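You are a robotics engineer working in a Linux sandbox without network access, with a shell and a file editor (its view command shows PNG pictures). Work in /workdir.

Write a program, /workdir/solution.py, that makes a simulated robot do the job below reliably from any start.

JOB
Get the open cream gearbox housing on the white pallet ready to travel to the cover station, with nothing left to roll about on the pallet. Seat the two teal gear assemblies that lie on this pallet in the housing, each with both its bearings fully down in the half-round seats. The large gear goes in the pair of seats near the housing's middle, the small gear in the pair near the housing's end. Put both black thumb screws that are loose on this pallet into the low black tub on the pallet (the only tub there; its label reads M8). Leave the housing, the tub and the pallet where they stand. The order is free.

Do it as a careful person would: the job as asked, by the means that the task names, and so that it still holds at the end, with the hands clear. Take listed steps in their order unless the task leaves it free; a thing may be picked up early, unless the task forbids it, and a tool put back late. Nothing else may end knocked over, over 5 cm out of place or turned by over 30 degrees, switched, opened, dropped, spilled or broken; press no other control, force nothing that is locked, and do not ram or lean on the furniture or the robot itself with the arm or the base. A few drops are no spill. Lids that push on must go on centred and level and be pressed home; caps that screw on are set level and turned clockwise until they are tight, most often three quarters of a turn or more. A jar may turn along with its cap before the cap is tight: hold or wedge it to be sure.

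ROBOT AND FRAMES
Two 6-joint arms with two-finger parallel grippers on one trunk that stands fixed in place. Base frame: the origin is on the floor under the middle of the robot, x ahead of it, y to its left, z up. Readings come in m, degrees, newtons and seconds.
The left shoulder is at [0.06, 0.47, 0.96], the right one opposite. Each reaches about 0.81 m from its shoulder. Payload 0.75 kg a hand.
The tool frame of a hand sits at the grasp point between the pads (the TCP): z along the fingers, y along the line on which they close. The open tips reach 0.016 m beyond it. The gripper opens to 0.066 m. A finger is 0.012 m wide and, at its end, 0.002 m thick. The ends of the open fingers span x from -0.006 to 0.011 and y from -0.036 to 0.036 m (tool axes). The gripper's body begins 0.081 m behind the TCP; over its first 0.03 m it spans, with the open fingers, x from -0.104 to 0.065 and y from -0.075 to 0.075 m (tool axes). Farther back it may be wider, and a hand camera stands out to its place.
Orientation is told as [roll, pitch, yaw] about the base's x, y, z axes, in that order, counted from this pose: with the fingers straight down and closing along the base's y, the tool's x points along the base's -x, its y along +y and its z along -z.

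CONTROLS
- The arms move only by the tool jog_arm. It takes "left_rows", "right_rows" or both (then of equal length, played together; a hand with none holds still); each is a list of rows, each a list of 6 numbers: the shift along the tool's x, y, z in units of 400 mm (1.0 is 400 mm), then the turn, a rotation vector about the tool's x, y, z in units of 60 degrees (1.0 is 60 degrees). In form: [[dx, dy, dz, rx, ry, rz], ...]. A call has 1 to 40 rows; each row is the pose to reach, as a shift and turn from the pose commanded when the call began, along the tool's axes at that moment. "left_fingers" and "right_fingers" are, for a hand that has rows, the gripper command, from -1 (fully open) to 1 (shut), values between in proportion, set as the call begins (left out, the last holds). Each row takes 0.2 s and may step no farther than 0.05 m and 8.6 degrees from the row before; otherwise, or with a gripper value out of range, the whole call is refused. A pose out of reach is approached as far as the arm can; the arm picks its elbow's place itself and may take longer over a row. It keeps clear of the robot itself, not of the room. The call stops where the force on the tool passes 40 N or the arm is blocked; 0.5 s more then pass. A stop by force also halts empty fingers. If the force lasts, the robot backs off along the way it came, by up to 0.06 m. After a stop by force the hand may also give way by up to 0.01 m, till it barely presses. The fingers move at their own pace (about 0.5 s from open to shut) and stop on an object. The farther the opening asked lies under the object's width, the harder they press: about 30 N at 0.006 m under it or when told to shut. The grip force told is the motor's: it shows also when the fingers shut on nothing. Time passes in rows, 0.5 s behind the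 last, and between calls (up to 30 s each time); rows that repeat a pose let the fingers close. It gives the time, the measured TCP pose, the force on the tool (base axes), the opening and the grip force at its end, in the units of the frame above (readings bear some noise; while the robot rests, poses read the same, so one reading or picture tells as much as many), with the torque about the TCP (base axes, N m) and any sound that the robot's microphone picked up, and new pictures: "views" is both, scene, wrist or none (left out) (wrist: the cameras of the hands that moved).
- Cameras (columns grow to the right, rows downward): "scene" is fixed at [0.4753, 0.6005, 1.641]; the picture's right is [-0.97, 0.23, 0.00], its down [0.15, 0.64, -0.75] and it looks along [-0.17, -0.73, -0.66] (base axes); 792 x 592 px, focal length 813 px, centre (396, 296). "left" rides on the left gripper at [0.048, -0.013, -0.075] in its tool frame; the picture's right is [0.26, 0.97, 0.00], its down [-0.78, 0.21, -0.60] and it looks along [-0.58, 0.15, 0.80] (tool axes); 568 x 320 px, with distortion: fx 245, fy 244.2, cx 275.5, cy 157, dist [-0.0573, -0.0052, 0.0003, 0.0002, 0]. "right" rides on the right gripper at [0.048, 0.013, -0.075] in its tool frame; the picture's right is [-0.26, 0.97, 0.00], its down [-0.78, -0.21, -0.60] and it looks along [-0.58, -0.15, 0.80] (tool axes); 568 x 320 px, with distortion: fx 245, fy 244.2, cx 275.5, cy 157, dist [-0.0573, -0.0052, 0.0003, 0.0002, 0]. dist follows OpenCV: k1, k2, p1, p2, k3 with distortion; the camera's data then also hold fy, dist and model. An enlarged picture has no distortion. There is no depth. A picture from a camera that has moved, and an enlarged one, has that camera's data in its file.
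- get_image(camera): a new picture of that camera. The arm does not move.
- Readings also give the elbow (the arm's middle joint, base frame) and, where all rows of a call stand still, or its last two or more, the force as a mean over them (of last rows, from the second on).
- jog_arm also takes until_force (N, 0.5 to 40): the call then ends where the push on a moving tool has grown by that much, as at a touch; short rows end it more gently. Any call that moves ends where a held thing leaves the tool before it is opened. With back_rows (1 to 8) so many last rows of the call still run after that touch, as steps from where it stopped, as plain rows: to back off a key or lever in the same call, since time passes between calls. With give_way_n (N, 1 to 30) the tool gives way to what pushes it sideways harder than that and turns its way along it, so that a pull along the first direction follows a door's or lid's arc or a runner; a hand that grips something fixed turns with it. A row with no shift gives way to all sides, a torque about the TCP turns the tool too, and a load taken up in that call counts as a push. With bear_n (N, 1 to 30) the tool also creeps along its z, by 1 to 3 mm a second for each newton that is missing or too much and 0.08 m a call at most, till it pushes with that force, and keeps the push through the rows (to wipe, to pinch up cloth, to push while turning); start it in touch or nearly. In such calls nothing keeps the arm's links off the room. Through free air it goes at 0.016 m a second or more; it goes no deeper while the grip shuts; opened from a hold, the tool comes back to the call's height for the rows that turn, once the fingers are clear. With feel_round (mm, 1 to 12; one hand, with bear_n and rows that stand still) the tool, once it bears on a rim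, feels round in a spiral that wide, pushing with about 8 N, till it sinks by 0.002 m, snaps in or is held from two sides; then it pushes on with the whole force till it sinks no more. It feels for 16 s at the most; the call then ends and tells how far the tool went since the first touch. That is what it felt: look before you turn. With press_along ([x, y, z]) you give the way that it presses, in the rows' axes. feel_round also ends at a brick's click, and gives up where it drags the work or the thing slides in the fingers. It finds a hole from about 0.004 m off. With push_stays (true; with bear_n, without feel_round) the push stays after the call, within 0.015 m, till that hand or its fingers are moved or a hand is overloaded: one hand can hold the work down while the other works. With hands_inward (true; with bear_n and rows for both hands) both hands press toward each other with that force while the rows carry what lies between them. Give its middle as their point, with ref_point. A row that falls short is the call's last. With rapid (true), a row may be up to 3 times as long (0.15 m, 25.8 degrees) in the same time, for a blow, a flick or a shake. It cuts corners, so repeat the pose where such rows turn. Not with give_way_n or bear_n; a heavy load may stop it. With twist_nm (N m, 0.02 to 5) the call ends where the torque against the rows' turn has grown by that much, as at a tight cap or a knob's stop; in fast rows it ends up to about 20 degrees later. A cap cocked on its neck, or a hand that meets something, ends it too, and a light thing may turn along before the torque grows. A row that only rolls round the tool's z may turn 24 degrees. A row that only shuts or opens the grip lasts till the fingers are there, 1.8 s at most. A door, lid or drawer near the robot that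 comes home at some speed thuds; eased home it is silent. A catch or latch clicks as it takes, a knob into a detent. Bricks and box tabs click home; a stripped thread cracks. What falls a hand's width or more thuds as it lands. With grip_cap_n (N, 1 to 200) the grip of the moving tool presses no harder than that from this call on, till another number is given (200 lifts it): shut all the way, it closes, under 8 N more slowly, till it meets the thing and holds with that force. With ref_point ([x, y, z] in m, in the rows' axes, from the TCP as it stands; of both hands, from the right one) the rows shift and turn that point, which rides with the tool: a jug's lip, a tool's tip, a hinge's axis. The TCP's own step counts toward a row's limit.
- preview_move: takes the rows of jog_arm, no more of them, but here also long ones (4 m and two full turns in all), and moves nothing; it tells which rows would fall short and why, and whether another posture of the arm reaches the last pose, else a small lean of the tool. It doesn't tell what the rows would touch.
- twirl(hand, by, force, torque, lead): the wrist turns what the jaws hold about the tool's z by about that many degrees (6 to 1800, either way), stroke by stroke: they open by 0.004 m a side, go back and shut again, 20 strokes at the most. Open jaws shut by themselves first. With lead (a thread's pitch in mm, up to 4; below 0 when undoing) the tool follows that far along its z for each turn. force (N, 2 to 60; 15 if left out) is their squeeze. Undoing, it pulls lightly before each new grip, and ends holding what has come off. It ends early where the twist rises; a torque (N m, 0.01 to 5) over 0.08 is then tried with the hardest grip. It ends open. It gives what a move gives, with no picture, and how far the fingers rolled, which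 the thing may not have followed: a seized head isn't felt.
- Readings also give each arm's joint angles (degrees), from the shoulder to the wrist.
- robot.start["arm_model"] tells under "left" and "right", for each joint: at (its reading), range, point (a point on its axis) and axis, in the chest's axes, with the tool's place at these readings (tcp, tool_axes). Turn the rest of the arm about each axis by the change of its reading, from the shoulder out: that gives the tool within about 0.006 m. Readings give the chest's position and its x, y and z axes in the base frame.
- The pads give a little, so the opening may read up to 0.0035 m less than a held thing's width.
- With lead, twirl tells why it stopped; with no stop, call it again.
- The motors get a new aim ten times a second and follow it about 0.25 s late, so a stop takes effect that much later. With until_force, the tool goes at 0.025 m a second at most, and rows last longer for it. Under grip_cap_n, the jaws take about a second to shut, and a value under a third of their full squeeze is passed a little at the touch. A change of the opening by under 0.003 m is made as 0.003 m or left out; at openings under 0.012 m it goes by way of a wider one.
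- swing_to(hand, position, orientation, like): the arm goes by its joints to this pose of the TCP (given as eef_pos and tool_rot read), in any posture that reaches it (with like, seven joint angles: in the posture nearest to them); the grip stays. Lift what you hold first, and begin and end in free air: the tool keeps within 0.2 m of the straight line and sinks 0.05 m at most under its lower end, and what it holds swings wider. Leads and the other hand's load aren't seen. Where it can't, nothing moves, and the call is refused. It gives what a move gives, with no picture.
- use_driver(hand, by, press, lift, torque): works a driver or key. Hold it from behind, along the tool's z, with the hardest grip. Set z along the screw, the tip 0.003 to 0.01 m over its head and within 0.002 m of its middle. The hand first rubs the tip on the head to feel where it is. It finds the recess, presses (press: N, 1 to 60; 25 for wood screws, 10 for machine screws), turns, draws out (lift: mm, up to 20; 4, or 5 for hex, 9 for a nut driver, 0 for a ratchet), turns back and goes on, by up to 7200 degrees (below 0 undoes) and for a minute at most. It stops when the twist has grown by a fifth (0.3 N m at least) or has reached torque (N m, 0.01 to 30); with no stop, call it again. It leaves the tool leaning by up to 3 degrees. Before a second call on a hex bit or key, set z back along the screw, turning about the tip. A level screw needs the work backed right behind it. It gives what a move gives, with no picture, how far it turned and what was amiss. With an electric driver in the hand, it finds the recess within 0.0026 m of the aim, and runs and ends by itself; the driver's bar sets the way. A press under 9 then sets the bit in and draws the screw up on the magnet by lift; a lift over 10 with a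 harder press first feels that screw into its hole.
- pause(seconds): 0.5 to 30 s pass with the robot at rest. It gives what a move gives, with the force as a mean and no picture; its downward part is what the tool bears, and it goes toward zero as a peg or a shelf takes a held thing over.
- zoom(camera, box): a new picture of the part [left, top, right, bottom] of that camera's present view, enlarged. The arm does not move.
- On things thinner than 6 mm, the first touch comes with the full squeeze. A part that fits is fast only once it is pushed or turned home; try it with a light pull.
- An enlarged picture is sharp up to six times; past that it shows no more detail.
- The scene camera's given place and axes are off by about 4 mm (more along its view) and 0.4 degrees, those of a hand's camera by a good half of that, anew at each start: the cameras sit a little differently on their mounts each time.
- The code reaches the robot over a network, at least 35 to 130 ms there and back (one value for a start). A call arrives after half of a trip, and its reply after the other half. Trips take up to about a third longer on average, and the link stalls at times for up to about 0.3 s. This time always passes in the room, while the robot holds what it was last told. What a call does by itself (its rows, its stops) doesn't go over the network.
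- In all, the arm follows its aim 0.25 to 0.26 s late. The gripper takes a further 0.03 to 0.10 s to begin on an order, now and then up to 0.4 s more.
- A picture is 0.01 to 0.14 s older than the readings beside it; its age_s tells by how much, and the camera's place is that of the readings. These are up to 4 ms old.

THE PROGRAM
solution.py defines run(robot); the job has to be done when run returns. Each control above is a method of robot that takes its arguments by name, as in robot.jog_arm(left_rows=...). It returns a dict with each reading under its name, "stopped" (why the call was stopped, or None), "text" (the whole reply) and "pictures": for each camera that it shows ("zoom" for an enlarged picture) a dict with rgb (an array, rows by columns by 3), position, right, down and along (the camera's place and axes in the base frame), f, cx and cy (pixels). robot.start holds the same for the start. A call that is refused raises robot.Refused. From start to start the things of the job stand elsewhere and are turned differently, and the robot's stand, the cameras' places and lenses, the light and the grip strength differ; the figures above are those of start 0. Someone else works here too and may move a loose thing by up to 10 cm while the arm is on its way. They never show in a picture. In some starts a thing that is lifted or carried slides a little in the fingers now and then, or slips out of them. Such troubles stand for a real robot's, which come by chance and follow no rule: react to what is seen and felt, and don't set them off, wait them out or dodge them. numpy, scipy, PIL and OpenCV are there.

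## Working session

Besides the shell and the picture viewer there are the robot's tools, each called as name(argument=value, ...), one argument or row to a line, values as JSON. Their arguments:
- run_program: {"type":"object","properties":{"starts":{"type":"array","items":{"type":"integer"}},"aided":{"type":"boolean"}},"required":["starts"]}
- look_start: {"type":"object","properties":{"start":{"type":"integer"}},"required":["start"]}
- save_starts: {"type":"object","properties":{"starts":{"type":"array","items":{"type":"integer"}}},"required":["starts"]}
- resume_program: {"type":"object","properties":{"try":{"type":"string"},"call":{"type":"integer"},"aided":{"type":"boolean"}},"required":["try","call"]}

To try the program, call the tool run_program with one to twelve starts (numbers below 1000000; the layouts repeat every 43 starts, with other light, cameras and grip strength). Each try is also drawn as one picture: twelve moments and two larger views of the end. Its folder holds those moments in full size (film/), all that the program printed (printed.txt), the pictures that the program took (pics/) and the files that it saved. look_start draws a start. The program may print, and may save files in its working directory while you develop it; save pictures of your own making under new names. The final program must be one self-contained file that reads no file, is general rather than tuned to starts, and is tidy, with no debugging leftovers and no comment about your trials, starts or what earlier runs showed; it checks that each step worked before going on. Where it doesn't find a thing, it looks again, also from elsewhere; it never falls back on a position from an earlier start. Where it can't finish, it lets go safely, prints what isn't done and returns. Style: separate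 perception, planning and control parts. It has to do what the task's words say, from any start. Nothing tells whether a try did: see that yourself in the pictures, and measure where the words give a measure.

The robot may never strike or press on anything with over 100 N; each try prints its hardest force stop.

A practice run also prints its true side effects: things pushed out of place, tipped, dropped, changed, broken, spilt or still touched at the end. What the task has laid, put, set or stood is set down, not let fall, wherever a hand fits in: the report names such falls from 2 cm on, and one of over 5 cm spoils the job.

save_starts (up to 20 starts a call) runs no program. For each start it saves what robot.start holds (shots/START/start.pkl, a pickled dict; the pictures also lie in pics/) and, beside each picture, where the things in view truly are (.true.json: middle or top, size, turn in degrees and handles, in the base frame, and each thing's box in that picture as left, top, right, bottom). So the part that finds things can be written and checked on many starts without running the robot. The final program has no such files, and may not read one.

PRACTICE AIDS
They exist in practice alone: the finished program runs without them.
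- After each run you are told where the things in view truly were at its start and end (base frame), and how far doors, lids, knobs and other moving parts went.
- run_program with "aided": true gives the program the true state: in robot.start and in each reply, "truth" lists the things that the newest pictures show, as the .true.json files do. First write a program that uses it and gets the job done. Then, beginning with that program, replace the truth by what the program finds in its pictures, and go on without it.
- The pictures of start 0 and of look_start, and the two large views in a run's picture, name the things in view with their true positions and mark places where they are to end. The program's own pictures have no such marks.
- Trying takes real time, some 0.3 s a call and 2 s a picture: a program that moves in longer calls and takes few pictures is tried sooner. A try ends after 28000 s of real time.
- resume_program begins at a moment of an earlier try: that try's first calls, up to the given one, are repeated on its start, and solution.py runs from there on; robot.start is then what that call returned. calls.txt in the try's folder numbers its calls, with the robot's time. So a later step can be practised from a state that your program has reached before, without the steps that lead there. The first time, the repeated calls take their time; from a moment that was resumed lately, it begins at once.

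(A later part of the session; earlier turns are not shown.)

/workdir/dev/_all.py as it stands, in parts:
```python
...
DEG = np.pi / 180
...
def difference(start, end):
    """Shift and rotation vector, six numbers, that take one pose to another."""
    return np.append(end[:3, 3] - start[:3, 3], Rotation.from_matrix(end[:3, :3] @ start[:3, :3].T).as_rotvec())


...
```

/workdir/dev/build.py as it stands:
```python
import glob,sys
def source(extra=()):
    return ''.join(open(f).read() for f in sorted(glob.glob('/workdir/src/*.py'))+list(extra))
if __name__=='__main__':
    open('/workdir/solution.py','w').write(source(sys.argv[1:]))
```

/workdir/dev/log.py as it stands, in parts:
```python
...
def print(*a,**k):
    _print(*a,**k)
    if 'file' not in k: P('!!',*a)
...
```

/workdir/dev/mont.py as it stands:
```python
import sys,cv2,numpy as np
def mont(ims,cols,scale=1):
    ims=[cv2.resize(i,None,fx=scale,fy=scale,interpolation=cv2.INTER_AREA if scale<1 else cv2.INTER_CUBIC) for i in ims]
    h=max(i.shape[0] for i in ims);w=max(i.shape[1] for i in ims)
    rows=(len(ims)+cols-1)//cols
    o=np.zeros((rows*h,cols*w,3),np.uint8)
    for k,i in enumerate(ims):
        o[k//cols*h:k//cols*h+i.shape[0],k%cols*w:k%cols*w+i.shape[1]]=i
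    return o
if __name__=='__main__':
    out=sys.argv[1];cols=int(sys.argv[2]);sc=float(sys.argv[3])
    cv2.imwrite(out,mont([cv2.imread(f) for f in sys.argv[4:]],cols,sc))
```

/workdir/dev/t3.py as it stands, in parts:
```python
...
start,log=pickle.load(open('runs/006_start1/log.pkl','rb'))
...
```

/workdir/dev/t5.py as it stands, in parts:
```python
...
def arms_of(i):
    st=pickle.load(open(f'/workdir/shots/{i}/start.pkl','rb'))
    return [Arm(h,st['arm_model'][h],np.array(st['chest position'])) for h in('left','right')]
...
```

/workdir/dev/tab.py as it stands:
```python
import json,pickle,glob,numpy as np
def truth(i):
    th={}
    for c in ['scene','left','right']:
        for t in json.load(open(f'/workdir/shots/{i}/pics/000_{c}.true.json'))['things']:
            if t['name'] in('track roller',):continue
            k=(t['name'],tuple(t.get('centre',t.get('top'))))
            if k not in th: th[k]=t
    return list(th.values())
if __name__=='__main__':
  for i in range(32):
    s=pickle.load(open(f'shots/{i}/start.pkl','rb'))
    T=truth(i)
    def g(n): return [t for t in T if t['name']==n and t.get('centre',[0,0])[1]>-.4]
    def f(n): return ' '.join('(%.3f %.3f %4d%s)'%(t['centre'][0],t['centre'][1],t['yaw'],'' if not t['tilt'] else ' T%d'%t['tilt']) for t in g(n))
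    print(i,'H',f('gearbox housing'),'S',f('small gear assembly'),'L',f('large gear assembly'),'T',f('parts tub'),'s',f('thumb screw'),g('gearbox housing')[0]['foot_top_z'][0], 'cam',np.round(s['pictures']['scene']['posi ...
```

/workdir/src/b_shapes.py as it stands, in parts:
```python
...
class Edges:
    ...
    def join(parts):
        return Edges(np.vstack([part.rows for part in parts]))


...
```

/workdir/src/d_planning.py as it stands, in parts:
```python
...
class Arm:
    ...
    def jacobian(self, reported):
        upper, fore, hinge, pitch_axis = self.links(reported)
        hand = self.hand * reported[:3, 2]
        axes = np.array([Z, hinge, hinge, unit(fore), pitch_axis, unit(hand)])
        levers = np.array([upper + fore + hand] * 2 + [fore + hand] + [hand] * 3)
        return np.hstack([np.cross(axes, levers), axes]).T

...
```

```bash
cd /workdir && cut -c1-210 runs/010_start4/log.txt | sed -n 1,175p
```

```text
  mv 25 miss [ 0.2 -0.6  0.8] 1.3deg |F|11 sp184 gap 66.1
  mv 24 miss [ 1.4  1.4 -2. ] 1.4deg |F|14 sp186 gap 66.1
== take thumb screw right t12
  mv 25 miss [-2.7  1.  -0.4] 0.4deg |F|16 sp140 gap 45.9
look 0 t26 thumb 0.88/76 [-0.4  1.6 -0.8] | thumb 1.00/43 [ 0.8 -0.5 -0.2] | housi 1.00/100 [  0.1  -8.3 -11.8]  off [-1.5  7.3  4.9  1.1 -2.6  0. ] 0.2s
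  mv  8 miss [-3.2 -0.9 -0.7] 0.7deg |F| 7 sp159 gap 45.9
look 1 t29 thumb 0.85/76 [ 1.2  2.8 -0.4] | thumb 0.96/45 [-0.6 -1.8  0.8] | housi 0.93/27 [ 0.4 -0.6  0.4]  off [-2.1  6.3  3.8  1.1 -2.9  0.4] 0.2s
  mv  4 miss [-2.  -3.3 -0.2] 0.5deg |F| 7 sp168 gap 45.9
  mv  2 miss [-0.  -4.  -3.5] 0.7deg |F| 8 sp169 gap 45.9
  mv  1 miss [-1.3 -0.5 -2.4] 0.3deg |F|14 sp167 gap 45.9
  mv  1 miss [-0.4 -0.2 -1.7] 0.2deg |F| 7 sp166 gap 45.9
look 2 t33 -thumb 0.81/25 [0.5 0.1 0.9] | thumb 0.94/46 [ 0.2 -0.8  0.6]  off [-2.3  7.2  3.2  1.2 -2.9  0.4] 0.1s
  mv  1 miss [ 1.1 -2.   2.6] 0.5deg |F|15 sp168 gap 45.9
  mv  1 miss [-0.8 -1.7  0.2] 0.4deg |F|10 sp168 gap 45.9
look 3 t36 *thumb 0.81/26 [-0.3 -1.5  0.4] | -thumb 0.75/30 [0.2 0.1 1.2]  off [-2.3  7.2  3.2  1.2 -2.9  0.4] 0.1s
  mv  4 miss [-0.1 -1.6 -2.9] 0.2deg |F| 9 sp156 gap 16.2
look 4 t38 *thumb 0.87/27 [-0.  -0.   0.1] | thumb 0.86/61 [-0.9  1.1  0.1] | housi 0.92/49 [ 0.2 -0.8  0.1]  off [-1.8  6.8  3.1  1.  -3.1  0.4] 0.2s
== put_screw thumb screw right t38
  rest 2.9 [  35.6   -5.4    0.  -136.2] [545.9 -87.  959.9] sp40 
  mv 57 miss [ 4.  -5.9  2.1] 0.6deg |F| 6 sp41 gap 16.2
look 5 t53 -*thumb 0.65/20 [-0.1 -0.3  1.7] | tub 1.00/109 [ 1.4 11.4  8.8] | housi 0.86/126 [-2.3 -2.7  1.3]  off [-1.4  3.3 -3.2 -1.9 -2.2 -1.9] 0.3s
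  rest 3.0 [  35.6   -5.4    0.  -136.2] [547.8 -85.6 959.8] sp39 
  mv 11 miss [ 4.5 -4.6  3. ] 0.7deg |F|18 sp27 gap 16.2
look 6 t57 -*thumb 0.69/24 [ 0.2 -0.5  1.8] | tub 0.91/112 [ 0.9 -1.7  0.3] | housi 0.68/52 [ 0.1 -0.5  1. ]  off [-2.4  4.1 -3.6 -1.3 -2.3 -2. ] 0.2s
  rest 3.0 [  35.6   -5.4    0.  -136.2] [547.8 -85.6 959.7] sp37 
  mv  3 miss [ 1.7 -2.7 -1.8] 0.4deg |F| 7 sp34 gap 16.2
  mv  1 miss [-0.4  0.4 -0.6] 0.2deg |F| 7 sp35 gap 16.2
  mv  1 miss [-0.9  0.1 -3.2] 0.2deg |F| 9 sp38 gap 16.2
  mv  1 miss [ 1.2 -3.1 -2.1] 0.5deg |F|22 sp37 gap 16.2
  mv  2 miss [-0.5 -0.5 -3.1] 0.5deg |F|12 sp34 gap 28.3
  mv  6 miss [ 4.6 -2.  -0.1] 0.6deg |F|23 sp36 gap 28.3
look 7 t65 tub 0.98/141 [ 0.4  2.3 -0.4] | housi 0.84/131 [-0.3 -1.   1.1] | -thumb 0.45/23 [-14.9  22.9  17.3]  off [-2.4  2.8 -3.2 -1.7 -2.2 -2.2] 0.3s
  mv 30 miss [-0.5 -8.3  4.2] 1.3deg |F| 8 sp172 gap 28.3
truth {'name': 'thumb screw', 'centre': [0.546, -0.126, 0.941], 'size': [0.018, 0.018, 0.034], 'yaw': -7.0, 'tilt': 180, 'foot_top_z': [0.924, 0.958]}
truth-belief small gear [0. 0. 0.]
truth-belief large gear [0. 0. 0.]
truth-belief thumb screw [ 0.6 -2.6  0.4]
truth-belief tub [-1.9 -1.5  0.2]
truth-belief thumb screw [ -1.8 -40.4   1.1]
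== take thumb screw right t72
  mv 31 miss [-0.1  5.4  0.5] 0.7deg |F|22 sp63 gap 46.2
look 8 t86 thumb 1.00/49 [  2.1 -13.5  -7.2]  off [-4.7 12.6  4.   0.2 -2.2 -1.2] 0.1s
  mv  8 miss [2.9 2.1 5. ] 0.8deg |F| 6 sp77 gap 46.2
look 9 t88 -small 0.78/25 [-0.5  0.6 -2.7] | thumb 1.00/47 [0.9 1.3 0.3]  off [-5.6 11.4  3.7  0.  -2.1 -0.8] 0.2s
  mv  4 miss [ 0.3 -2.   0.4] 0.6deg |F| 7 sp84 gap 46.2
  mv  1 miss [ 0.4 -0.3 -0.3] 0.6deg |F| 5 sp84 gap 46.2
look 10 t91 thumb 1.00/47 [0.9 0.9 1. ]  off [-6.5 10.5  2.6 -0.  -2.7 -0.5] 0.1s
look 11 t92 *thumb 0.93/40 [1.  0.2 0.4]  off [-6.5 10.5  2.6 -0.  -2.7 -0.5] 0.1s
  mv  4 miss [ 0.1 -3.9 -5.5] 1.4deg |F| 8 sp75 gap 16.5
  mv  1 miss [-1.1 -0.8  1. ] 0.3deg |F| 7 sp74 gap 16.5
look 12 t95 -*thumb 0.69/27 [-0.  -0.  -0.3] | -small 0.66/38 [-0.4 -2.1 -0.9] | housi 0.98/41 [-0.9  3.7  0.1]  off [-5.8  7.   2.9  0.5 -2.7 -0.4] 0.3s
== put_screw thumb screw right t95
  rest 4.1 [  28.2  -22.4    0.  -163.9] [592.9 -88.2 966.4] sp35 
  mv 72 miss [ 3.6 -8.7  6.2] 0.7deg |F| 7 sp50 gap 16.5
look 13 t115 -*thumb 0.62/24 [-0.1 -0.5  2. ] | -small 0.18/25 [  8.7  -4.9 -19.6] | large 0.75/48 [ 1.   2.6 -0.2] | tub 0.92/135 [-5.4  5.1  4.1] | housi 0.78/35 [ 1.6  1.5 -1.2] | -thumb 0.00/0 [ -2.1 -26.2 
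  rest 3.9 [  28.1  -22.5    0.  -163.9] [592.4 -89.3 966.4] sp40 
  mv  9 miss [ 3.2 -7.7 -3.7] 0.9deg |F|28 sp30 gap 16.5
look 14 t118 -*thumb 0.74/29 [-0.1 -0.5  2.5] | -large 0.72/26 [ 0.2 -0.  -0.2] | tub 0.95/86 [ 0.4 -0.5  0.6]  off [-2.2  4.6 -0.2 -1.3 -2.6 -1.5] 0.2s
  rest 3.9 [  28.1  -22.5    0.  -163.9] [592.4 -89.3 966.4] sp39 
  mv  3 miss [ 4.  -2.5  2.5] 1.0deg |F| 7 sp36 gap 16.5
  mv  2 miss [-0.2  1.8 -0.5] 0.2deg |F| 7 sp37 gap 16.5
  mv  1 miss [ 2.8 -2.4 -0.2] 0.3deg |F| 5 sp38 gap 16.5
  mv  2 miss [ 4.4 -0.9 -0.9] 1.1deg |F|18 sp33 gap 28.3
  mv  6 miss [-0.2 -2.8 -3.5] 0.7deg |F|25 sp56 gap 28.3
look 15 t126 small 0.89/32 [-1.9  2.1  1.3] | large 0.69/44 [1.1 0.7 1.6] | tub 0.94/148 [ 0.8  1.8 -2.5] | housi 0.84/31 [-0.7 -0.7  0.8] | -thumb 0.70/38 [ -0.5 -39.7  -9.3] | thumb 0.86/37 [-15.1 -22.3  -9. 
  mv 36 miss [-1.5 -4.6  7.6] 1.9deg |F|13 sp176 gap 28.3
truth {'name': 'thumb screw', 'centre': [0.583, -0.102, 0.931], 'size': [0.018, 0.018, 0.034], 'yaw': 164.0, 'tilt': 76, 'foot_top_z': [0.915, 0.947]}
truth {'name': 'thumb screw', 'centre': [0.546, -0.125, 0.941], 'size': [0.018, 0.018, 0.034], 'yaw': -7.0, 'tilt': 180, 'foot_top_z': [0.924, 0.958]}
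truth-belief small gear [ 0.1 -0.3 -0. ]
truth-belief large gear [-0.2 -2.7 -0.2]
truth-belief thumb screw [5.4 9.3 0.6]
truth-belief tub [-1.7  0.1  0.2]
truth-belief thumb screw [-31.6 -13.7  10.6]
== take small gear left t136
  mv 29 miss [ 0.4 -3.5 -1.5] 0.5deg |F|19 sp110 gap 52.1
look 16 t143 small 0.78/293 [ 1.7  5.2 -5.7] | large 0.70/52 [-0.2 -0.4  1.1]  off [-2.3 -4.   5.1 -0.7  1.1  3.5] 0.3s
  mv  7 miss [ 0.2 -1.3 -2.5] 0.4deg |F| 8 sp120 gap 52.1
look 17 t146 small 0.76/238 [-1.2 -1.7  0.3] | -large 0.73/24 [0.2 0.1 0.7]  off [-1.4 -1.9  4.6 -1.2  0.9  3.7] 0.2s
  mv  4 miss [-0.7 -1.5 -1.8] 0.4deg |F| 7 sp124 gap 52.1
  mv  1 miss [-0.9  0.3 -0.4] 0.3deg |F| 8 sp126 gap 52.1
look 18 t149 small 0.76/206 [-0.5 -0.8  0.7]  off [-0.8 -0.8  3.7 -1.8  1.1  3.8] 0.2s
look 19 t150 *small 0.76/186 [-0.6 -0.3  0.5]  off [-0.8 -0.8  3.7 -1.8  1.1  3.8] 0.2s
  mv  4 miss [-1.9  0.4 -7. ] 0.4deg |F|12 sp117 gap 26.9
  mv  1 miss [-0.5 -0.9 -0.7] 0.2deg |F|12 sp114 gap 26.9
look 20 t153 *small 0.69/170 [-0.  -0.2  0.2] | large 0.78/29 [0.3 1.1 1.6]  off [-0.9 -1.5  3.  -1.5  1.3  3.6] 0.2s
== put_gear small gear left t153
  rest 1.4 [-45.3   0.6   0.  148.7] [395.1 -92.9 998.2] sp44 [ 29.  219.8 -28.   29.  220.7 -27.4]
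  mv 15 miss [-10.1   1.    8.1] 1.1deg |F|18 sp27 gap 26.9
look 21 t157 *small 0.64/155 [ 0.  -0.2 -0.4] | -housi 0.60/41 [ 1.7 -0.6  4. ]  off [-0.9 -1.5  3.  -1.5  1.3  3.6] 0.3s
  rest 1.4 [-45.3  -0.1   0.  148.8] [395.1 -92.9 998.2] sp45 [-9.4  2.2 56.7 -9.4  0.3 56.5]
  mv  3 miss [-4.8 -2.9  7.9] 1.3deg |F| 3 sp31 gap 26.9
look 22 t159 *small 0.72/170 [ 0.  -0.  -0.1] | housi 0.84/38 [ 2.6 -0.2  6.9]  off [-4.2 -1.5 -4.  -1.2  1.7  1.4] 0.3s
  rest 1.4 [-45.3  -0.9   0.  149.1] [395.2 -92.9 998.2] sp47 [-7.9 -0.1 38.2 -8.  -5.1 37.5]
  mv  3 miss [ 0.7  0.3 -1. ] 0.2deg |F|37 sp37 gap 26.9
  mv  1 miss [-1.2 -1.2  1.6] 0.5deg |F|35 sp40 gap 26.9
  mv  1 miss [-0.7  0.4 -3.5] 0.2deg |F|26 sp41 gap 26.9
  mv  1 miss [-1.3  1.1 -3.7] 0.5deg |F|12 sp41 gap 26.9
  mv  1 miss [-0.6 -0.8  7.7] 0.6deg |F| 7 sp42 gap 26.9
  mv  1 miss [1.6 0.5 2.1] 0.5deg |F|11 sp43 gap 26.9
  mv  1 miss [0.8 1.3 1.4] 0.7deg |F|21 sp43 gap 26.9
  mv  2 miss [ 0.1 -2.3  9.1] 1.1deg |F|14 sp45 gap 26.9
look 23 t166 *small 0.59/144 [ 0.2 -0.3  0.4] | -housi 0.71/35 [-2.8  5.1 -6.4]  off [-4.2 -1.5 -4.  -1.2  1.7  1.4] 0.2s
  bearings [ 1.4 -2.7  8.9  1.4 -2.4 10.8] False
  mv  4 miss [-0.4  1.4 -5.3] 0.7deg |F|31 sp35 gap 26.9
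  mv  1 miss [-0.7  0.1  3. ] 0.3deg |F|27 sp32 gap 26.9
  rest 1.4 [-45.3   0.    0.  149.1] [395.2 -92.9 998.2] sp46 [ 0.7 -2.5 40.4  0.7 -2.3 42.8]
  mv  1 miss [-1.3 -1.   2. ] 0.3deg |F|35 sp31 gap 26.9
look 24 t169 *small 0.59/146 [0.2 0.  0.4] | -housi 0.69/31 [0.7 1.3 1.9]  off [-4.2 -1.5 -4.  -1.2  1.7  1.4] 0.3s
  rest 1.4 [-45.3  -0.2   0.  148.9] [395.2 -92.9 998.2] sp46 [ 0.1 -0.5 41.   0.1 -0.6 40.1]
  mv  1 miss [ 0.3  0.1 -2.8] 0.6deg |F|34 sp31 gap 26.9
look 25 t170 *small 0.68/165 [-0.1 -0.1 -0.2] | -housi 0.44/24 [ 8.4  0.  -2. ]  off [-4.2 -1.5 -4.  -1.2  1.7  1.4] 0.3s
  rest 1.4 [-45.3   0.2   0.  148.9] [395.2 -92.9 998.2] sp45 [ 1.1  0.1 35.2  1.1  0.7 34.9]
  mv  1 miss [ 0.7  0.9 -6.2] 0.3deg |F|29 sp33 gap 26.9
look 26 t172 *small 0.66/164 [-0.1 -0.   0.1] | -housi 0.45/27 [ 8.3  1.2 -2. ]  off [-4.2 -1.5 -4.  -1.2  1.7  1.4] 0.2s
!! Setback: the small gear would not go down.
== put_gear small gear left t172
  rest 0.2 [-18.4  -0.2   0.  133.9] [423.  128.2 944. ] sp111 [ -31.  -218.7   86.3  -31.1 -220.    86.1]
  mv 15 miss [-3.7  0.3 -3.8] 0.8deg |F|15 sp95 gap 26.9
look 27 t176 *small 0.69/166 [-0.4 -0.1  1.1] | large 0.77/37 [ -2.   -2.5 -11.7]  off [-5.  -2.6  1.8 -1.7 -0.4  2.9] 0.3s
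  rest 0.2 [-18.4   0.2   0.  133.5] [423.  128.2 944. ] sp105 [-2.6 -2.  50.3 -2.7  1.1 53.9]
  mv  3 miss [-4.3  0.8  1.6] 0.3deg |F|23 sp92 gap 26.9
look 28 t177 *small 0.70/169 [ 0.  0. -0.] | -large 0.71/27 [-1.7 -0.5  0.7]  off [-5.  -2.6  1.8 -1.7 -0.4  2.9] 0.2s
  rest 0.2 [-18.4   0.2   0.  133.6] [423.  128.2 944. ] sp105 [-3.5  1.5 39.4 -3.5  1.6 39.7]
  mv  1 miss [-1.  -0.7  0.7] 0.3deg |F|24 sp90 gap 26.9
look 29 t178 *small 0.69/166 [-0.  -0.   0.1] | -large 0.52/22 [-1.2 -0.8 -3.2]  off [-5.  -2.6  1.8 -1.7 -0.4  2.9] 0.2s
  rest 0.2 [-18.4   0.2   0.  133.6] [423.  128.2 944. ] sp105 [-0.4 -0.4 38.7 -0.4 -0.3 38.9]
  mv  1 miss [-0.2  0.  -1. ] 0.3deg |F|24 sp88 gap 26.9
look 30 t179 *small 0.72/172 [ 0.  0. -0.] | large 0.81/30 [-0.8 -0.5  0.1]  off [-4.4 -2.4  1.3 -1.7 -0.5  3. ] 0.2s
  rest 0.2 [-18.4   0.2   0.  133.6] [423.  128.2 944. ] sp105 [ 1.3  0.6 36.3  1.3  0.9 35.8]
  mv  1 miss [ 0.6  0.3 -0.6] 0.2deg |F|12 sp88 gap 26.9
look 31 t180 *small 0.69/166 [ 0.   0.  -0.1] | -large 0.72/28 [-0.9 -0.1  0.7]  off [-4.4 -2.4  1.3 -1.7 -0.5  3. ] 0.2s
!! Setback: the small gear would not go down.
  mv 29 miss [-0.6  4.7 -5.9] 2.0deg |F|17 sp187 gap 26.9
truth {'name': 'thumb screw', 'centre': [0.583, -0.101, 0.931], 'size': [0.018, 0.018, 0.034], 'yaw': 165.0, 'tilt': 76, 'foot_top_z': [0.916, 0.947]}
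truth {'name': 'thumb screw', 'centre': [0.546, -0.124, 0.941], 'size': [0.018, 0.018, 0.034], 'yaw': -7.0, 'tilt': 180, 'foot_top_z': [0.924, 0.958]}
truth-belief large gear [-0.2 -1.6 -0.2]
truth-belief thumb screw [ 5.4 10.3  0.7]
truth-belief tub [-1.7  1.   0.2]
truth-belief thumb screw [-31.6 -12.7  10.7]
== take small gear left t188
  mv  5 miss [-1.5  2.4 -2.4] 0.8deg |F|17 sp114 gap 51.8
look 32 t190 -*small 0.03/8 [ 4.3 -4.6 -1.7] | -small 0.11/22 [-25.9  13.1  -6.8]  off [-4.4 -2.4  1.3 -1.7 -0.5  3. ] 0.4s
!! Setback: the small gear is not where it was.
== put_gear small gear left t190
  rest 0.4 [-1.5  3.1  0.  -1.6] [ 225.  595. 1091.] sp180 [-2.4  3.  74.4 -2.4  3.6 75.7]
  mv  5 miss [-3.6 -0.5  9.8] 1.5deg |F|18 sp133 gap 51.8
look 33 t192 -*small 0.02/6 [-22.    8.1   7.9]  off [-4.4 -2.4  1.3 -1.7 -0.5  3. ] 0.3s
  rest 0.4 [-1.5  3.1  0.  -1.6] [ 225.  595. 1091.] sp180 [-1.1 -2.4 58.5 -1.1 -2.5 59. ]
  mv  3 miss [-1.4  0.4  6.6] 0.8deg |F|12 sp144 gap 51.8
look 34 t194 -*small 0.04/9 [11.4 -9.8 -1.7]  off [-4.4 -2.4  1.3 -1.7 -0.5  3. ] 0.3s
  rest 0.4 [-1.5  3.1  0.  -1.6] [ 225.  595. 1091.] sp180 [-0.6 -0.5 44.6 -0.6  0.1 44.4]
  mv  1 miss [ 0.4  0.2 -1.2] 0.4deg |F| 8 sp148 gap 51.8
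look 35 t195 -*small 0.03/7 [ 12.  -10.6  -4.9]  off [-4.4 -2.4  1.3 -1.7 -0.5  3. ] 0.3s
  rest 0.4 [-1.5  3.1  0.  -1.6] [ 225.  595. 1091.] sp180 [ 0.1  1.2 36.6  0.1  1.3 36.5]
  mv  1 miss [-2.9 -2.   3. ] 0.7deg |F|16 sp148 gap 51.8
look 36 t196 -*small 0.02/7 [-21.6   7.6  10.5]  off [-4.4 -2.4  1.3 -1.7 -0.5  3. ] 0.3s
  rest 0.4 [-1.5  3.1  0.  -1.6] [ 225.  595. 1091.] sp180 [-0.1 -2.8 40.9 -0.1 -2.9 40.7]
  mv  1 miss [-1.6  1.3 -0.1] 0.6deg |F|16 sp148 gap 51.8
look 37 t198 -*small 0.02/6 [11.5 -9.9 -3.7]  off [-4.4 -2.4  1.3 -1.7 -0.5  3. ] 0.3s
!! Setback: the small gear would not go down.
  mv  6 miss [-1.  -1.9  1.3] 0.7deg |F|15 sp185 gap 51.8
truth {'name': 'thumb screw', 'centre': [0.583, -0.101, 0.931], 'size': [0.018, 0.018, 0.034], 'yaw': 165.0, 'tilt': 76, 'foot_top_z': [0.916, 0.947]}
truth {'name': 'thumb screw', 'centre': [0.546, -0.124, 0.941], 'size': [0.018, 0.018, 0.034], 'yaw': -7.0, 'tilt': 180, 'foot_top_z': [0.924, 0.958]}
truth-belief large gear [-0.2 -1.6 -0.2]
truth-belief thumb screw [ 5.4 10.3  0.7]
truth-belief tub [-1.7  1.   0.2]
truth-belief thumb screw [-31.6 -12.7  10.7]
== take small gear left t200
  mv 29 miss [-3.8 -8.3 -5.4] 0.8deg |F|27 sp48 gap 65.8
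look 38 t208 -*small 0.26/84 [  0.7 -10.1 -12.4] | large 0.80/94 [-1.2 -2.5  1. ] | housi 0.93/208 [ -1.6  -5.6 -13.3]  off [ 0.8  3.5  6.4 -2.7  1.1  2.5] 0.5s
  mv  7 miss [-3.6 -7.1 -4.3] 0.6deg |F| 7 sp53 gap 65.8
look 39 t210 -*small 0.23/68 [  3.7  -8.8 -15.8] | large 0.78/68 [-0.7 -1.5  0.5] | housi 1.00/76 [-0.6  1.8  1.1]  off [ 1.6  3.1  6.3 -2.5  1.   2.7] 0.4s
  mv  3 miss [-4.5 -7.2 -1.7] 0.5deg |F|21 sp51 gap 65.8
  mv  1 miss [-1.4 -3.  -0.1] 0.6deg |F|29 sp48 gap 65.8
  mv  1 miss [ 0.1  0.2 -2.1] 0.4deg |F|25 sp47 gap 65.8
```

```bash
cd /workdir/runs/010_start4; python ../../dev/mont.py ../../dev/m1.png 2 0.9 v21.jpg v22.jpg v23.jpg v25.jpg; cd /workdir; cat > dev/mv.py <<'E'
from lib import *
from t5 import arms_of
import re
d=sys.argv[1]; REC,M=pickle.load(open(d+'/rec.pkl','rb')); A={a.name:a for a in arms_of(4)}
np.set_printoptions(precision=2,suppress=True,linewidth=220,floatmode='fixed',sign=' ')
for k,(h,a,g,b,l0,l1,need,n,load) in enumerate(M):
    if not int(sys.argv[2])<=k<int(sys.argv[3]): continue
    J=A[h].jacobian(g); ask=np.linalg.solve(J,difference(a,g))/DEG; sh=np.linalg.solve(J,difference(b,g))/DEG
    print(k,h[0],'%2d'%n,' | '.join('%6.2f %5.2f %5.2f'%(ask[j],sh[j],l1[j]/DEG) for j in range(5)),(load or '')[:5])
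E
python dev/mv.py runs/010_start4 0 75
```

```text
0 r 25 -121.07  1.50  0.45 |  43.91 -0.20  0.30 | -24.51  0.30 -0.40 |   0.73 -1.35 -0.70 | -19.60 -0.20 -0.70 
1 l 24 115.35 -1.46 -0.45 |  42.99 -0.53 -0.03 | -23.82 -0.03 -0.73 |  -0.70  1.34  0.70 | -19.27  0.16 -0.34 
2 r 25  22.58 -0.49 -0.34 | 106.94  0.24  0.74 | -119.69 -0.44 -1.14 |  -7.94  0.19 -0.11 |  45.31  0.38  0.48 
3 r  8  -4.06 -0.41 -0.45 |   2.46  0.35  0.85 |   4.44 -0.63 -0.13 |   1.66  0.11  0.41 |  -5.57  0.13 -0.37 
4 r  4  -1.94 -0.28 -0.43 |   2.31  0.79  1.00 |   1.56 -1.26 -0.76 |  -0.13  0.52  0.22 |  -3.91  0.55  0.05 
5 r  2  -0.60  0.17 -0.26 |   1.30 -0.02  0.98 |  -0.66 -0.70 -1.40 |   0.40  0.15  0.45 |  -0.60  0.05  0.10 
6 r  1   0.17 -0.15 -0.00 |  -0.02 -0.15  0.71 |  -0.70 -0.28 -1.62 |   0.15  0.04  0.45 |   0.05  0.08  0.18 
7 r  1  -0.15  0.01 -0.25 |  -0.15 -0.16 -0.63 |  -0.28 -0.07 -1.69 |   0.04 -0.11  0.33 |   0.08  0.03  0.19 
8 r  1  -0.11  0.13 -0.13 |  -0.51  0.65 -0.85 |   0.30 -0.47 -1.22 |  -0.22  0.32  0.02 |   0.16  0.25  0.39 
9 r  1   0.13 -0.16 -0.01 |   0.65  0.28  1.00 |  -0.47 -0.43 -1.80 |   0.32  0.34  0.64 |   0.25 -0.00  0.47 
10 r  4   0.00  0.07  0.06 |  -1.30  0.01 -0.85 |  -3.73 -0.58 -1.80 |   0.46  0.05  0.68 |   4.78  0.37  0.47 thumb
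11 r 57 -26.34  0.86  0.45 |  90.83 -0.01  0.99 | -159.12  0.25 -0.51 |  32.25 -0.48  0.20 | 103.00 -0.29 -0.19 thumb
12 r 11   4.01  0.55  0.45 |   8.75  0.05  1.00 |  -9.77  0.42 -1.38 |   1.55  0.12  0.33 |  -1.78 -0.09 -0.28 thumb
13 r  3   0.42  0.36  0.45 |   0.57  0.06  1.00 |   3.20 -0.52 -1.03 |   0.21 -0.28  0.05 |  -2.69  0.33  0.04 thumb
14 r  1   0.36 -0.05  0.44 |   0.11 -0.07  0.93 |   0.72  0.04 -0.99 |  -0.03  0.01 -0.19 |  -0.76 -0.08 -0.03 thumb
15 r  1  -0.05 -0.04  0.02 |   0.04 -0.01  0.99 |   1.18 -0.55 -1.54 |   0.28 -0.10  0.22 |  -1.11  0.32  0.29 thumb
16 r  1  -0.04  0.26  0.01 |  -0.01 -0.13  0.75 |  -0.55  0.00 -1.80 |  -0.10  0.22 -0.08 |   0.32 -0.25  0.22 thumb
17 r  2  -0.00  0.07  0.08 |  -0.08 -0.32 -0.61 |  -2.52  0.05 -1.75 |  -0.48 -0.12 -0.42 |   2.19 -0.29  0.18 
18 r  6  -3.89  0.55  0.29 |  -6.09 -0.81 -1.66 |  -0.17  1.19 -0.56 |   0.66 -0.53 -0.21 |   7.04 -0.46 -0.28 
19 r 30 -131.93  2.52  0.45 | -13.83 -0.55 -1.39 | -10.71  1.26 -0.49 | -25.14 -0.55 -0.70 |  -8.93  0.01  0.19 
20 r 31  24.61 -0.42 -0.27 | 153.64 -1.12 -0.12 | -220.33  1.73 -0.02 | -23.64  0.59  0.18 |  90.77 -0.64 -0.46 
21 r  8  -2.58  0.01 -0.25 |   1.05 -0.39  0.61 |   6.53  1.41 -0.13 |  -0.51  0.52  0.10 |  -5.81 -0.81 -0.52 
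22 r  4  -1.31 -0.04 -0.29 |   1.76  0.06  1.00 |   2.74 -0.06 -1.11 |   0.10  0.34  0.66 |  -4.54 -0.45 -0.16 
23 r  1  -0.34  0.12 -0.18 |   0.63 -0.07  0.93 |   0.22  0.10 -1.01 |   0.27 -0.20  0.53 |  -1.35 -0.10 -0.26 
24 r  4   0.00  0.13 -0.04 |  -0.71 -0.30 -1.15 |  -4.22 -0.37 -1.80 |   0.56 -0.04  0.31 |   4.61 -0.52 -0.34 thumb
25 r  1   0.13 -0.18 -0.03 |  -0.30  0.12 -1.03 |  -0.37 -0.02 -1.80 |  -0.04  0.24  0.26 |  -0.52 -0.34 -0.60 thumb
26 r 72 -38.33  0.88  0.45 |  42.51  0.66  1.00 | -77.23 -0.03 -1.14 |  41.75  0.05  0.37 |  44.60 -0.31 -0.57 thumb
27 r  9   2.27  0.71  0.45 |  12.18  0.43  1.00 | -15.09 -1.37 -1.80 |   0.47 -0.06  0.31 |   1.78  0.68  0.34 thumb
28 r  3   0.42  0.34  0.45 |   0.21  0.27  1.00 |   3.02 -0.35 -1.50 |   1.06 -0.09  0.28 |  -3.35  0.96  0.39 thumb
29 r  2   0.34 -0.12  0.38 |   0.34 -0.05  1.00 |   0.86 -0.09 -1.59 |   0.16 -0.15  0.14 |  -0.26  0.35  0.60 thumb
30 r  1  -0.12  0.31  0.02 |   0.05 -0.41  0.59 |   1.05  0.76 -0.82 |   0.12  0.10  0.38 |  -0.83 -0.51 -0.13 thumb
31 r  2  -0.00  0.04  0.06 |  -0.02 -0.23 -0.19 |  -2.63  0.06 -1.74 |  -0.49  0.65  0.23 |   2.53  0.98  0.60 
32 r  6  -1.64  0.09 -0.20 | -10.74  0.19 -0.96 |   7.76 -0.78 -1.60 |   1.24  0.37  0.65 |   3.90  0.29  0.60 
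33 r 36 -125.66  2.11  0.45 | -13.72  0.44  0.29 |  -9.73  1.25 -0.49 | -35.77 -0.80 -0.57 |  -6.28 -0.10  0.50 
34 l 29 -29.85  0.13 -0.02 |  64.93 -0.40  0.10 | -68.67  0.11 -0.59 |  -7.55  0.56  0.26 | -26.52  0.38 -0.12 
35 l  7  -1.29 -0.01 -0.16 |   2.93 -0.44  0.06 |   3.22  0.12  0.62 |   0.27  0.34  0.64 |  -5.56  0.03 -0.47 
36 l  4  -1.71  0.07 -0.08 |   2.09 -0.09  0.41 |   1.12 -0.30  0.20 |   0.32  0.43  0.70 |  -3.56  0.45 -0.05 
37 l  1  -0.24  0.13  0.04 |   0.51  0.30  0.70 |   0.04 -0.52 -0.32 |   0.33 -0.19  0.56 |  -0.54  0.48  0.43 
38 l  4  -0.00  0.11  0.15 |  -0.92 -0.18 -1.68 |  -4.05 -1.02 -1.72 |   0.67  0.04  0.38 |   4.68  0.73  0.60 small
39 l  1   0.11  0.14  0.29 |  -0.18 -0.11 -1.79 |  -1.02  0.05 -1.66 |   0.04 -0.05  0.33 |   0.73 -0.00  0.60 small
40 l 15 -13.00  0.64  0.45 |  37.07  1.77  0.10 | -68.99 -1.60 -1.40 |  -4.66 -0.05 -0.35 |   7.03 -0.07  0.36 small
41 l  3   0.39  0.39  0.45 |   0.67  0.62  1.00 |   2.43 -0.06 -1.46 |  -0.32  0.51  0.15 |  -3.22  0.29  0.60 small
42 l  3  -0.13 -0.14  0.31 |  -1.15  0.03 -1.65 |   3.73 -0.33 -1.80 |   1.70  0.37  0.70 |  -4.04  0.28  0.60 small
43 l  1  -0.14  0.11  0.31 |  -0.08  0.14 -1.51 |   1.58 -0.12 -1.80 |  -0.17  0.31 -0.05 |  -1.28  0.24  0.60 small
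44 l  1   0.11  0.09  0.37 |   0.14  0.15 -0.26 |  -0.12 -0.83 -1.80 |   0.31 -0.07  0.63 |   0.24  0.52  0.60 small
45 l  1   0.09  0.05  0.45 |   0.15  0.14  0.54 |  -0.83 -0.72 -1.80 |  -0.07 -0.08  0.03 |   0.52  0.12  0.60 small
46 l  1   0.05 -0.05  0.39 |   0.10  0.19  0.85 |   1.07  0.84 -0.96 |  -0.66  0.32 -0.04 |  -1.38 -0.61 -0.01 small
47 l  1  -0.05 -0.16  0.24 |   0.19  0.13  1.00 |   0.84  0.02 -1.04 |   0.32  0.15  0.70 |  -0.61  0.16  0.15 small
48 l  1  -0.16 -0.10  0.19 |   0.13  0.06  1.00 |   0.02  0.24 -0.79 |   0.15 -0.27  0.43 |   0.16 -0.37  0.23 small
49 l  2  -0.10  0.04  0.26 |   0.15  0.18  1.00 |   2.01  0.96 -0.08 |  -0.94  0.28  0.24 |  -1.94 -0.21 -0.06 small
50 l  4   0.00  0.11  0.37 |   0.87  0.40  1.00 |  -7.02 -1.44 -1.80 |   1.69 -0.41  0.29 |   5.32  0.78  0.60 small
51 l  1   0.11  0.11  0.45 |   0.40  0.20  1.00 |  -1.44  0.24 -1.56 |  -0.41 -0.32 -0.08 |   0.78 -0.19  0.41 small
52 l  1   0.32  0.09  0.45 |   0.69  0.09  0.88 |  -1.00  0.07 -1.49 |  -0.29  0.23  0.10 |   1.83  0.03  0.44 small
53 l  1  -0.14 -0.04  0.41 |  -0.55 -0.32 -1.97 |   1.40  0.20  0.12 |   0.27 -0.03  0.26 |  -1.08 -0.29 -0.35 small
54 l  1   0.01 -0.02  0.39 |  -0.27  0.33 -1.56 |   0.14 -1.67 -1.55 |  -0.41 -0.00  0.24 |  -0.08  1.18  0.60 small
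55 l 15  14.12 -0.02  0.13 | -11.14  1.00  0.60 |  16.80 -2.40 -1.80 |  19.86  0.69  0.70 |  12.16  1.84  0.60 small
56 l  3   0.60  0.31  0.45 |   3.11  1.05  1.00 |  -2.33 -1.31 -1.80 |  -0.66 -0.20  0.50 |   2.44  0.58  0.60 small
57 l  1   0.19  0.18  0.45 |   0.88  0.32  1.00 |  -1.03 -0.37 -1.80 |  -0.19 -0.10  0.40 |   0.30  0.39  0.60 small
58 l  1   0.11 -0.05  0.45 |   0.15 -0.14  0.86 |  -0.07  0.01 -1.79 |  -0.12  0.14  0.57 |   0.10 -0.10  0.60 small
59 l  1  -0.20 -0.14  0.31 |  -0.38 -0.11 -1.76 |   0.24  0.04 -1.76 |   0.09  0.18  0.70 |  -0.19 -0.01  0.59 small
60 l 29 128.98 -2.91 -0.45 |  10.53 -0.82  0.18 | -31.06 -0.57 -1.80 |   6.53  1.69  0.70 |  -0.96  0.45  0.60 small
61 l  5  -2.44 -1.15 -0.45 |  10.22  0.07  1.00 | -24.43 -0.57 -1.80 |   2.27  0.48  0.70 |  16.20  0.37  0.60 small
62 l  5  -1.52 -0.83 -0.45 |  -2.14  0.82 -0.83 |   7.12  1.42 -0.38 |   0.82  0.42  0.70 |  -4.61 -0.81 -0.21 small
63 l  3  -0.65 -0.32 -0.45 |   0.19  0.22  0.04 |   4.12  1.18 -0.47 |   0.33  0.01  0.61 |  -2.85 -0.70 -0.10 small
64 l  1  -0.09  0.01 -0.44 |   0.19 -0.26  0.74 |   1.20 -0.06 -0.53 |  -0.07 -0.01  0.49 |  -0.61 -0.07 -0.17 small
65 l  1   0.07 -0.02  0.11 |  -0.46  0.92 -0.73 |   0.05 -0.10 -0.63 |  -0.06  0.02  0.52 |  -0.06 -0.10 -0.28 small
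66 l  1   0.08 -0.80 -0.35 |   0.93  0.03  1.00 |  -0.13 -0.03 -1.72 |  -0.10  0.30  0.70 |   0.04 -0.09 -0.01 small
67 l  6  -0.21 -0.16 -0.45 |  -6.11  0.10 -0.63 |   9.82  0.18 -0.35 |  -0.53  0.43  0.70 |  -7.20 -0.55 -0.72 small
68 l 29 -25.58  1.02  0.45 |  84.01 -0.23  0.77 | -103.05 -0.39 -1.80 | -39.24 -0.35  0.15 | -42.04  0.52  0.35 small
69 l  7  -3.53  0.80  0.35 |   1.43 -0.10  0.90 |   1.71 -0.65 -1.18 |   0.14  0.16  0.45 |  -6.54  0.76  0.59 small
70 l  3  -1.43  0.87  0.42 |   2.40  0.46  1.00 |  -1.87 -1.21 -1.80 |  -0.23  0.22  0.70 |  -1.70  1.23  0.60 small
71 l  1   0.33  0.31  0.45 |   1.21  0.06  1.00 |  -1.78 -0.25 -1.80 |   0.24  0.25  0.70 |   0.69  0.38  0.60 small
72 l  1   0.31  0.01  0.45 |   0.06 -0.19  0.81 |  -0.25  0.06 -1.74 |   0.25 -0.19  0.59 |   0.38 -0.03  0.57 small
73 l  1   0.01 -0.13  0.32 |  -0.19 -0.12 -0.82 |   0.06  0.24 -1.01 |  -0.19 -0.05  0.45 |  -0.03 -0.21  0.37 small
74 l  6   0.21 -0.04  0.41 |   5.43  0.05  1.00 | -17.97 -0.27 -1.80 |   3.20  0.44  0.70 |  12.88  0.23  0.60 small
```

View /workdir/dev/m1.png

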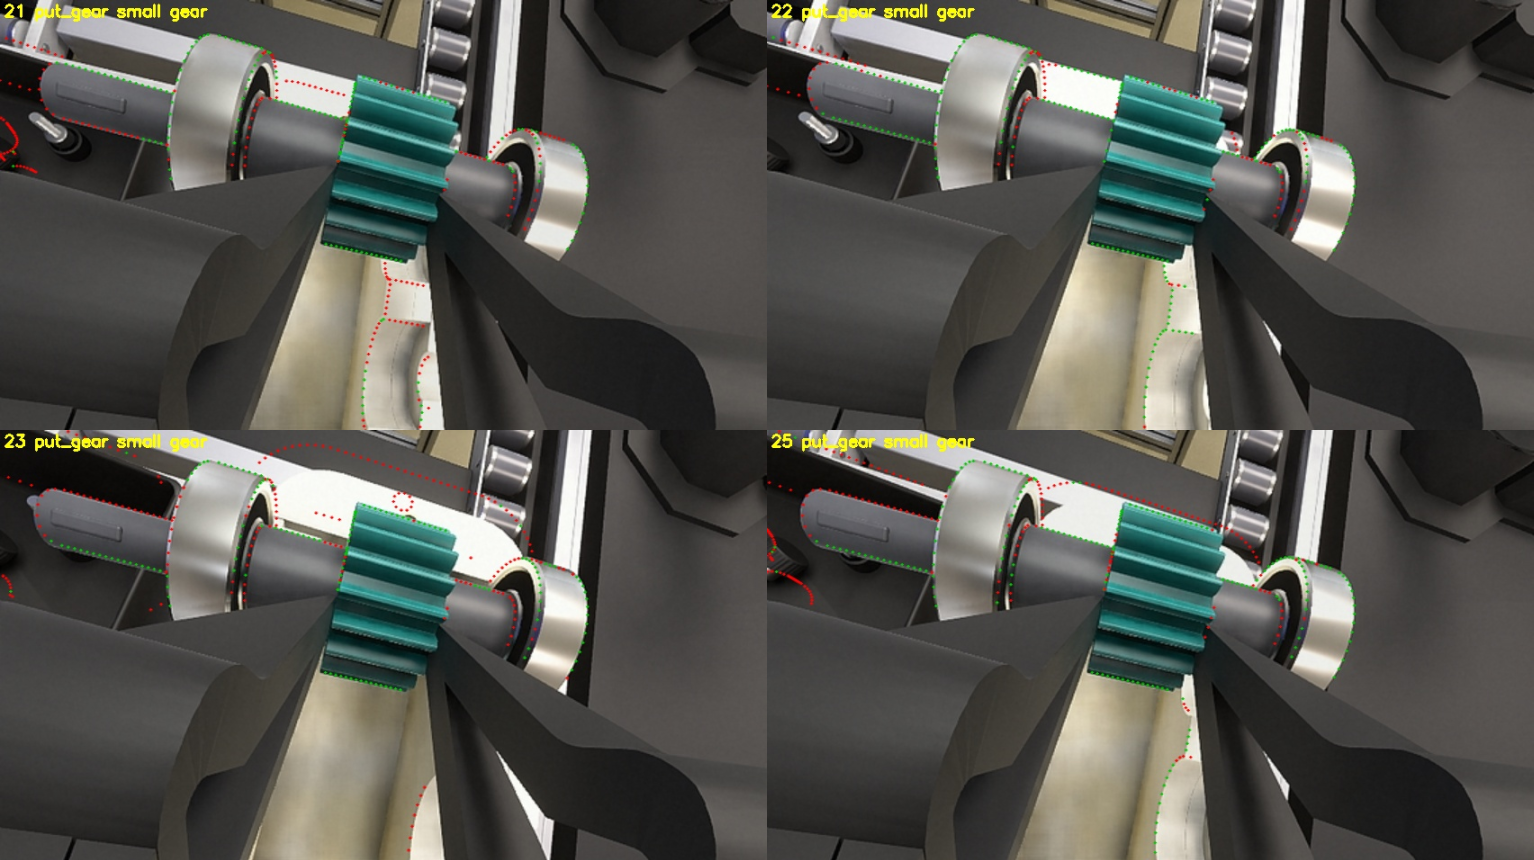

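```bash
cd /workdir && cat dev/e2.py dev/t3.py dev/t4.py | cut -c1-220; python - <<'E'
import pickle,numpy as np
st=pickle.load(open('shots/4/start.pkl','rb'))
for k,v in st['arm_model']['left'].items(): print(k,v)
print(st.keys())
E
```

```text
def face(t,s=1):
    t=np.radians(t); z=np.array([0,-s*np.sin(t),-np.cos(t)]); return frame(z,np.array([-s,0,0.]))
def run(robot):
    T={}
    for t in robot.start['truth']:
        if 'centre' in t and t['centre'][1]>-.4 or 'top' in t: T.setdefault(t['name'],[]).append(t)
    L=Arm(robot,'left'); Rr=Arm(robot,'right'); log=[]
    def shot(a,tag,box=(50,25,510,295)):
        q=robot.zoom(camera=a.h,box=list(box)); p=q['pictures']['zoom']
        log.append(dict(tag=tag,hand=a.h,pic=p,pose=a.pose(),gap=a.last[a.h+'_finger_gap'],q=a.last[a.h+'_joint angles']))
    def at(a,c,R,back,tag,**kw):
        p=np.array(c)-R[:,2]*back-R[:,0]*0
        a.go(p,R,**kw); a.settle(p,R,1); shot(a,tag)
    Rr.go([.2,-.35,1.2],R0); L.go([.2,.35,1.2],R0)
    H=np.array(T['gearbox housing'][0]['centre'])
    log.append(dict(tag='scene',pic=zoom_at(robot,H+[.08,.03,0],.24)['pictures']['zoom']))
    log.append(dict(tag='scene',pic=zoom_at(robot,H+[0,0,.02],.13)['pictures']['zoom']))
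    S=np.array(T['small gear assembly'][0]['centre']); G=np.array(T['large gear assembly'][0]['centre'])
    s1=np.array(T["near housing's input seat"][0]['top'])+[0,0,.024]; s2=np.array(T["near housing's output seat"][0]['top'])+[0,0,.024]
    at(L,H+[-.08,.1,.2],R0,0,'over')
    at(L,S,face(25),.14,'small',fingers=-.5); at(L,S,face(25),.09,'small'); at(L,S,face(25),.06,'small'); robot.get_image(camera='left')
    at(L,S,face(25),.14,'small')
    at(L,G+[-.02,0,0],face(48),.16,'large'); at(L,G,face(50),.11,'large'); at(L,G,face(50),.075,'large')
    at(L,G+[-.02,0,0],face(48),.16,'large')
    at(L,s2+[0,0,.07],face(40),.045,'seatL',fingers=.25); at(L,s2+[0,0,.03],face(40),.045,'seatL')
    at(L,s1+[0,0,.04],face(45),.033,'seatS'); at(L,s1+[0,0,.01],face(45),.033,'seatS')
    at(L,s2+[0,0,.07],face(40),.045,'seatL')
    L.go([.2,.35,1.2],R0)
    at(Rr,H+[-.08,-.08,.2],R0,0,'over')
    at(Rr,s1+[0,0,.07],face(20,-1),.033,'seatS',fingers=.25); at(Rr,s1+[0,0,.02],face(20,-1),.033,'seatS')
    at(Rr,s2+[0,0,.03],face(35,-1),.033,'seatL')
    at(Rr,H+[-.1,-.08,.15],R0,0,'over',fingers=-1)
    pickle.dump((T,log),open('log.pkl','wb'))
    print('.'*3000)
from lib import *
def tool_of(r,h): return pose_of(r[h+'_eef_pos'],Rotation.from_euler('xyz',r[h+'_tool_rot'],degrees=True).as_matrix()@np.diag([-1.,1,-1]))
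start,log=pickle.load(open('runs/006_start1/log.pkl','rb'))
K=Kinematics(start['arm_model']['left'],np.array(start['chest position']))
B=bodies_from_truth(start['truth']); H=B['housing']
ims=[]
for k,(T,r,p) in enumerate(log[:40]):
    R=tool_of(r,'left'); v=View(p); J=K.jacobian(R)
    mount=inverse(R)@v.pose
    if k==0: m0=mount
    oth=finger_bodies(R,r['left_finger_gap'])
    f=fit_near(v,H,oth,[.02]*3+[.1]*3,40,(-.06,0,.06),(1,))
    true=H.pose@inverse(f.pose)@v.pose@inverse(m0)
    d,w=difference(R,true); dd,ww=difference(R,T); e=np.linalg.solve(J,np.r_[dd,ww])/DEG
    print(k,'%.2f %d'%(f.share,f.count),'true-read',(d*1000).round(1),(w/DEG).round(2),'joint',np.linalg.solve(J,np.r_[d,w])/DEG,'mount',(difference(m0,mount)[0]*1000).round(1),'lag',e[:3])
    if k in(0,20): ims.append(draw(canvas(v,1.5),v,Body(HOUSING,f.pose),oth))
cv2.imwrite('dev/m1.png',np.hstack(ims))
from lib import *
for s in (4,1,10):
  T,log=pickle.load(open(f'runs/005_start{s}/log.pkl','rb'))
  B=bodies_from_truth(sum(T.values(),[]))
  st=pickle.load(open(f'shots/{s}/start.pkl','rb'))
  for l in log:
    if l['tag']=='scene': continue
    h=l['hand']; K=Kinematics(st['arm_model'][h],np.array(st['chest position']))
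    v=View(l['pic']); R=pose_of(*l['pose'][:2]); oth=finger_bodies(R,l['gap'])
    best=None
    for n in('housing','large','small'):
        f=fit_near(v,B[n],oth,[.02]*3+[.1]*3,50,(-.06,0,.06),(.95,1,1.05))
        if n=='housing' and f.share>.7 and f.count>80: best=f
    tips=fit_near(v,Body(Fingertips(l['gap']),R),[],[.003]*3+[.004]*3,14)
    if best:
        true=B['housing'].pose@inverse(best.pose)@tips.pose
        d,w=difference(R,true)
        print(s,h,l['tag'],'r=%.2f'%norm((R[:3,3]-K.shoulder)[:2]),(d*1000).round(1),(w/DEG).round(1),np.linalg.solve(K.jacobian(R),np.r_[d,w])/DEG,'tips %.2f'%tips.share,(inverse(R)@tips.pose)[:3,3]*1000)
    else: print(s,h,l['tag'],'tips %.2f'%tips.share,(inverse(R)@tips.pose)[:3,3]*1000)
at [59.64, 14.26, 0.0, 51.47, 0.06, 114.95, 59.57]
range [[-175.0, 175.0], [-104.0, 70.0], [0.0, 0.0], [2.0, 178.0], [-175.0, 175.0], [-105.0, 126.0], [-175.0, 175.0]]
point [[0.06, 0.47, -0.048], [0.06, 0.47, 0.0], [0.06, 0.47, 0.0], [0.1265, 0.3564, 0.2761], [0.2187, 0.1991, 0.3583], [0.2647, 0.1205, 0.3994], [0.264, 0.1215, 0.2947]]
axis [[0.0, 0.0, -1.0], [0.8629, 0.5054, 0.0], [0.0, 0.0, 0.0], [0.8629, 0.5054, 0.0], [-0.4608, 0.7866, -0.411], [0.8631, 0.505, -0.001], [0.0069, -0.0097, 0.9999]]
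slides [False, False, False, False, False, False, False]
tcp [0.2635, 0.1224, 0.1997]
tool_axes [[-1.0, 0.0008, 0.0061], [0.0009, 1.0, 0.0097], [-0.0061, 0.0097, -0.9999]]
dict_keys(['stopped', 'text', 'time_s', 'left_eef_pos', 'left_tool_rot', 'left_ft_force', 'left_torque', 'left_finger_gap', 'left_gripper_force', 'left_joint angles', 'left_elbow', 'right_eef_pos', 'right_tool_rot', 'right_ft_force', 'right_torque', 'right_finger_gap', 'right_gripper_force', 'right_joint angles', 'right_elbow', 'chest position', 'chest axes', 'pictures', 'arm_model'])
```

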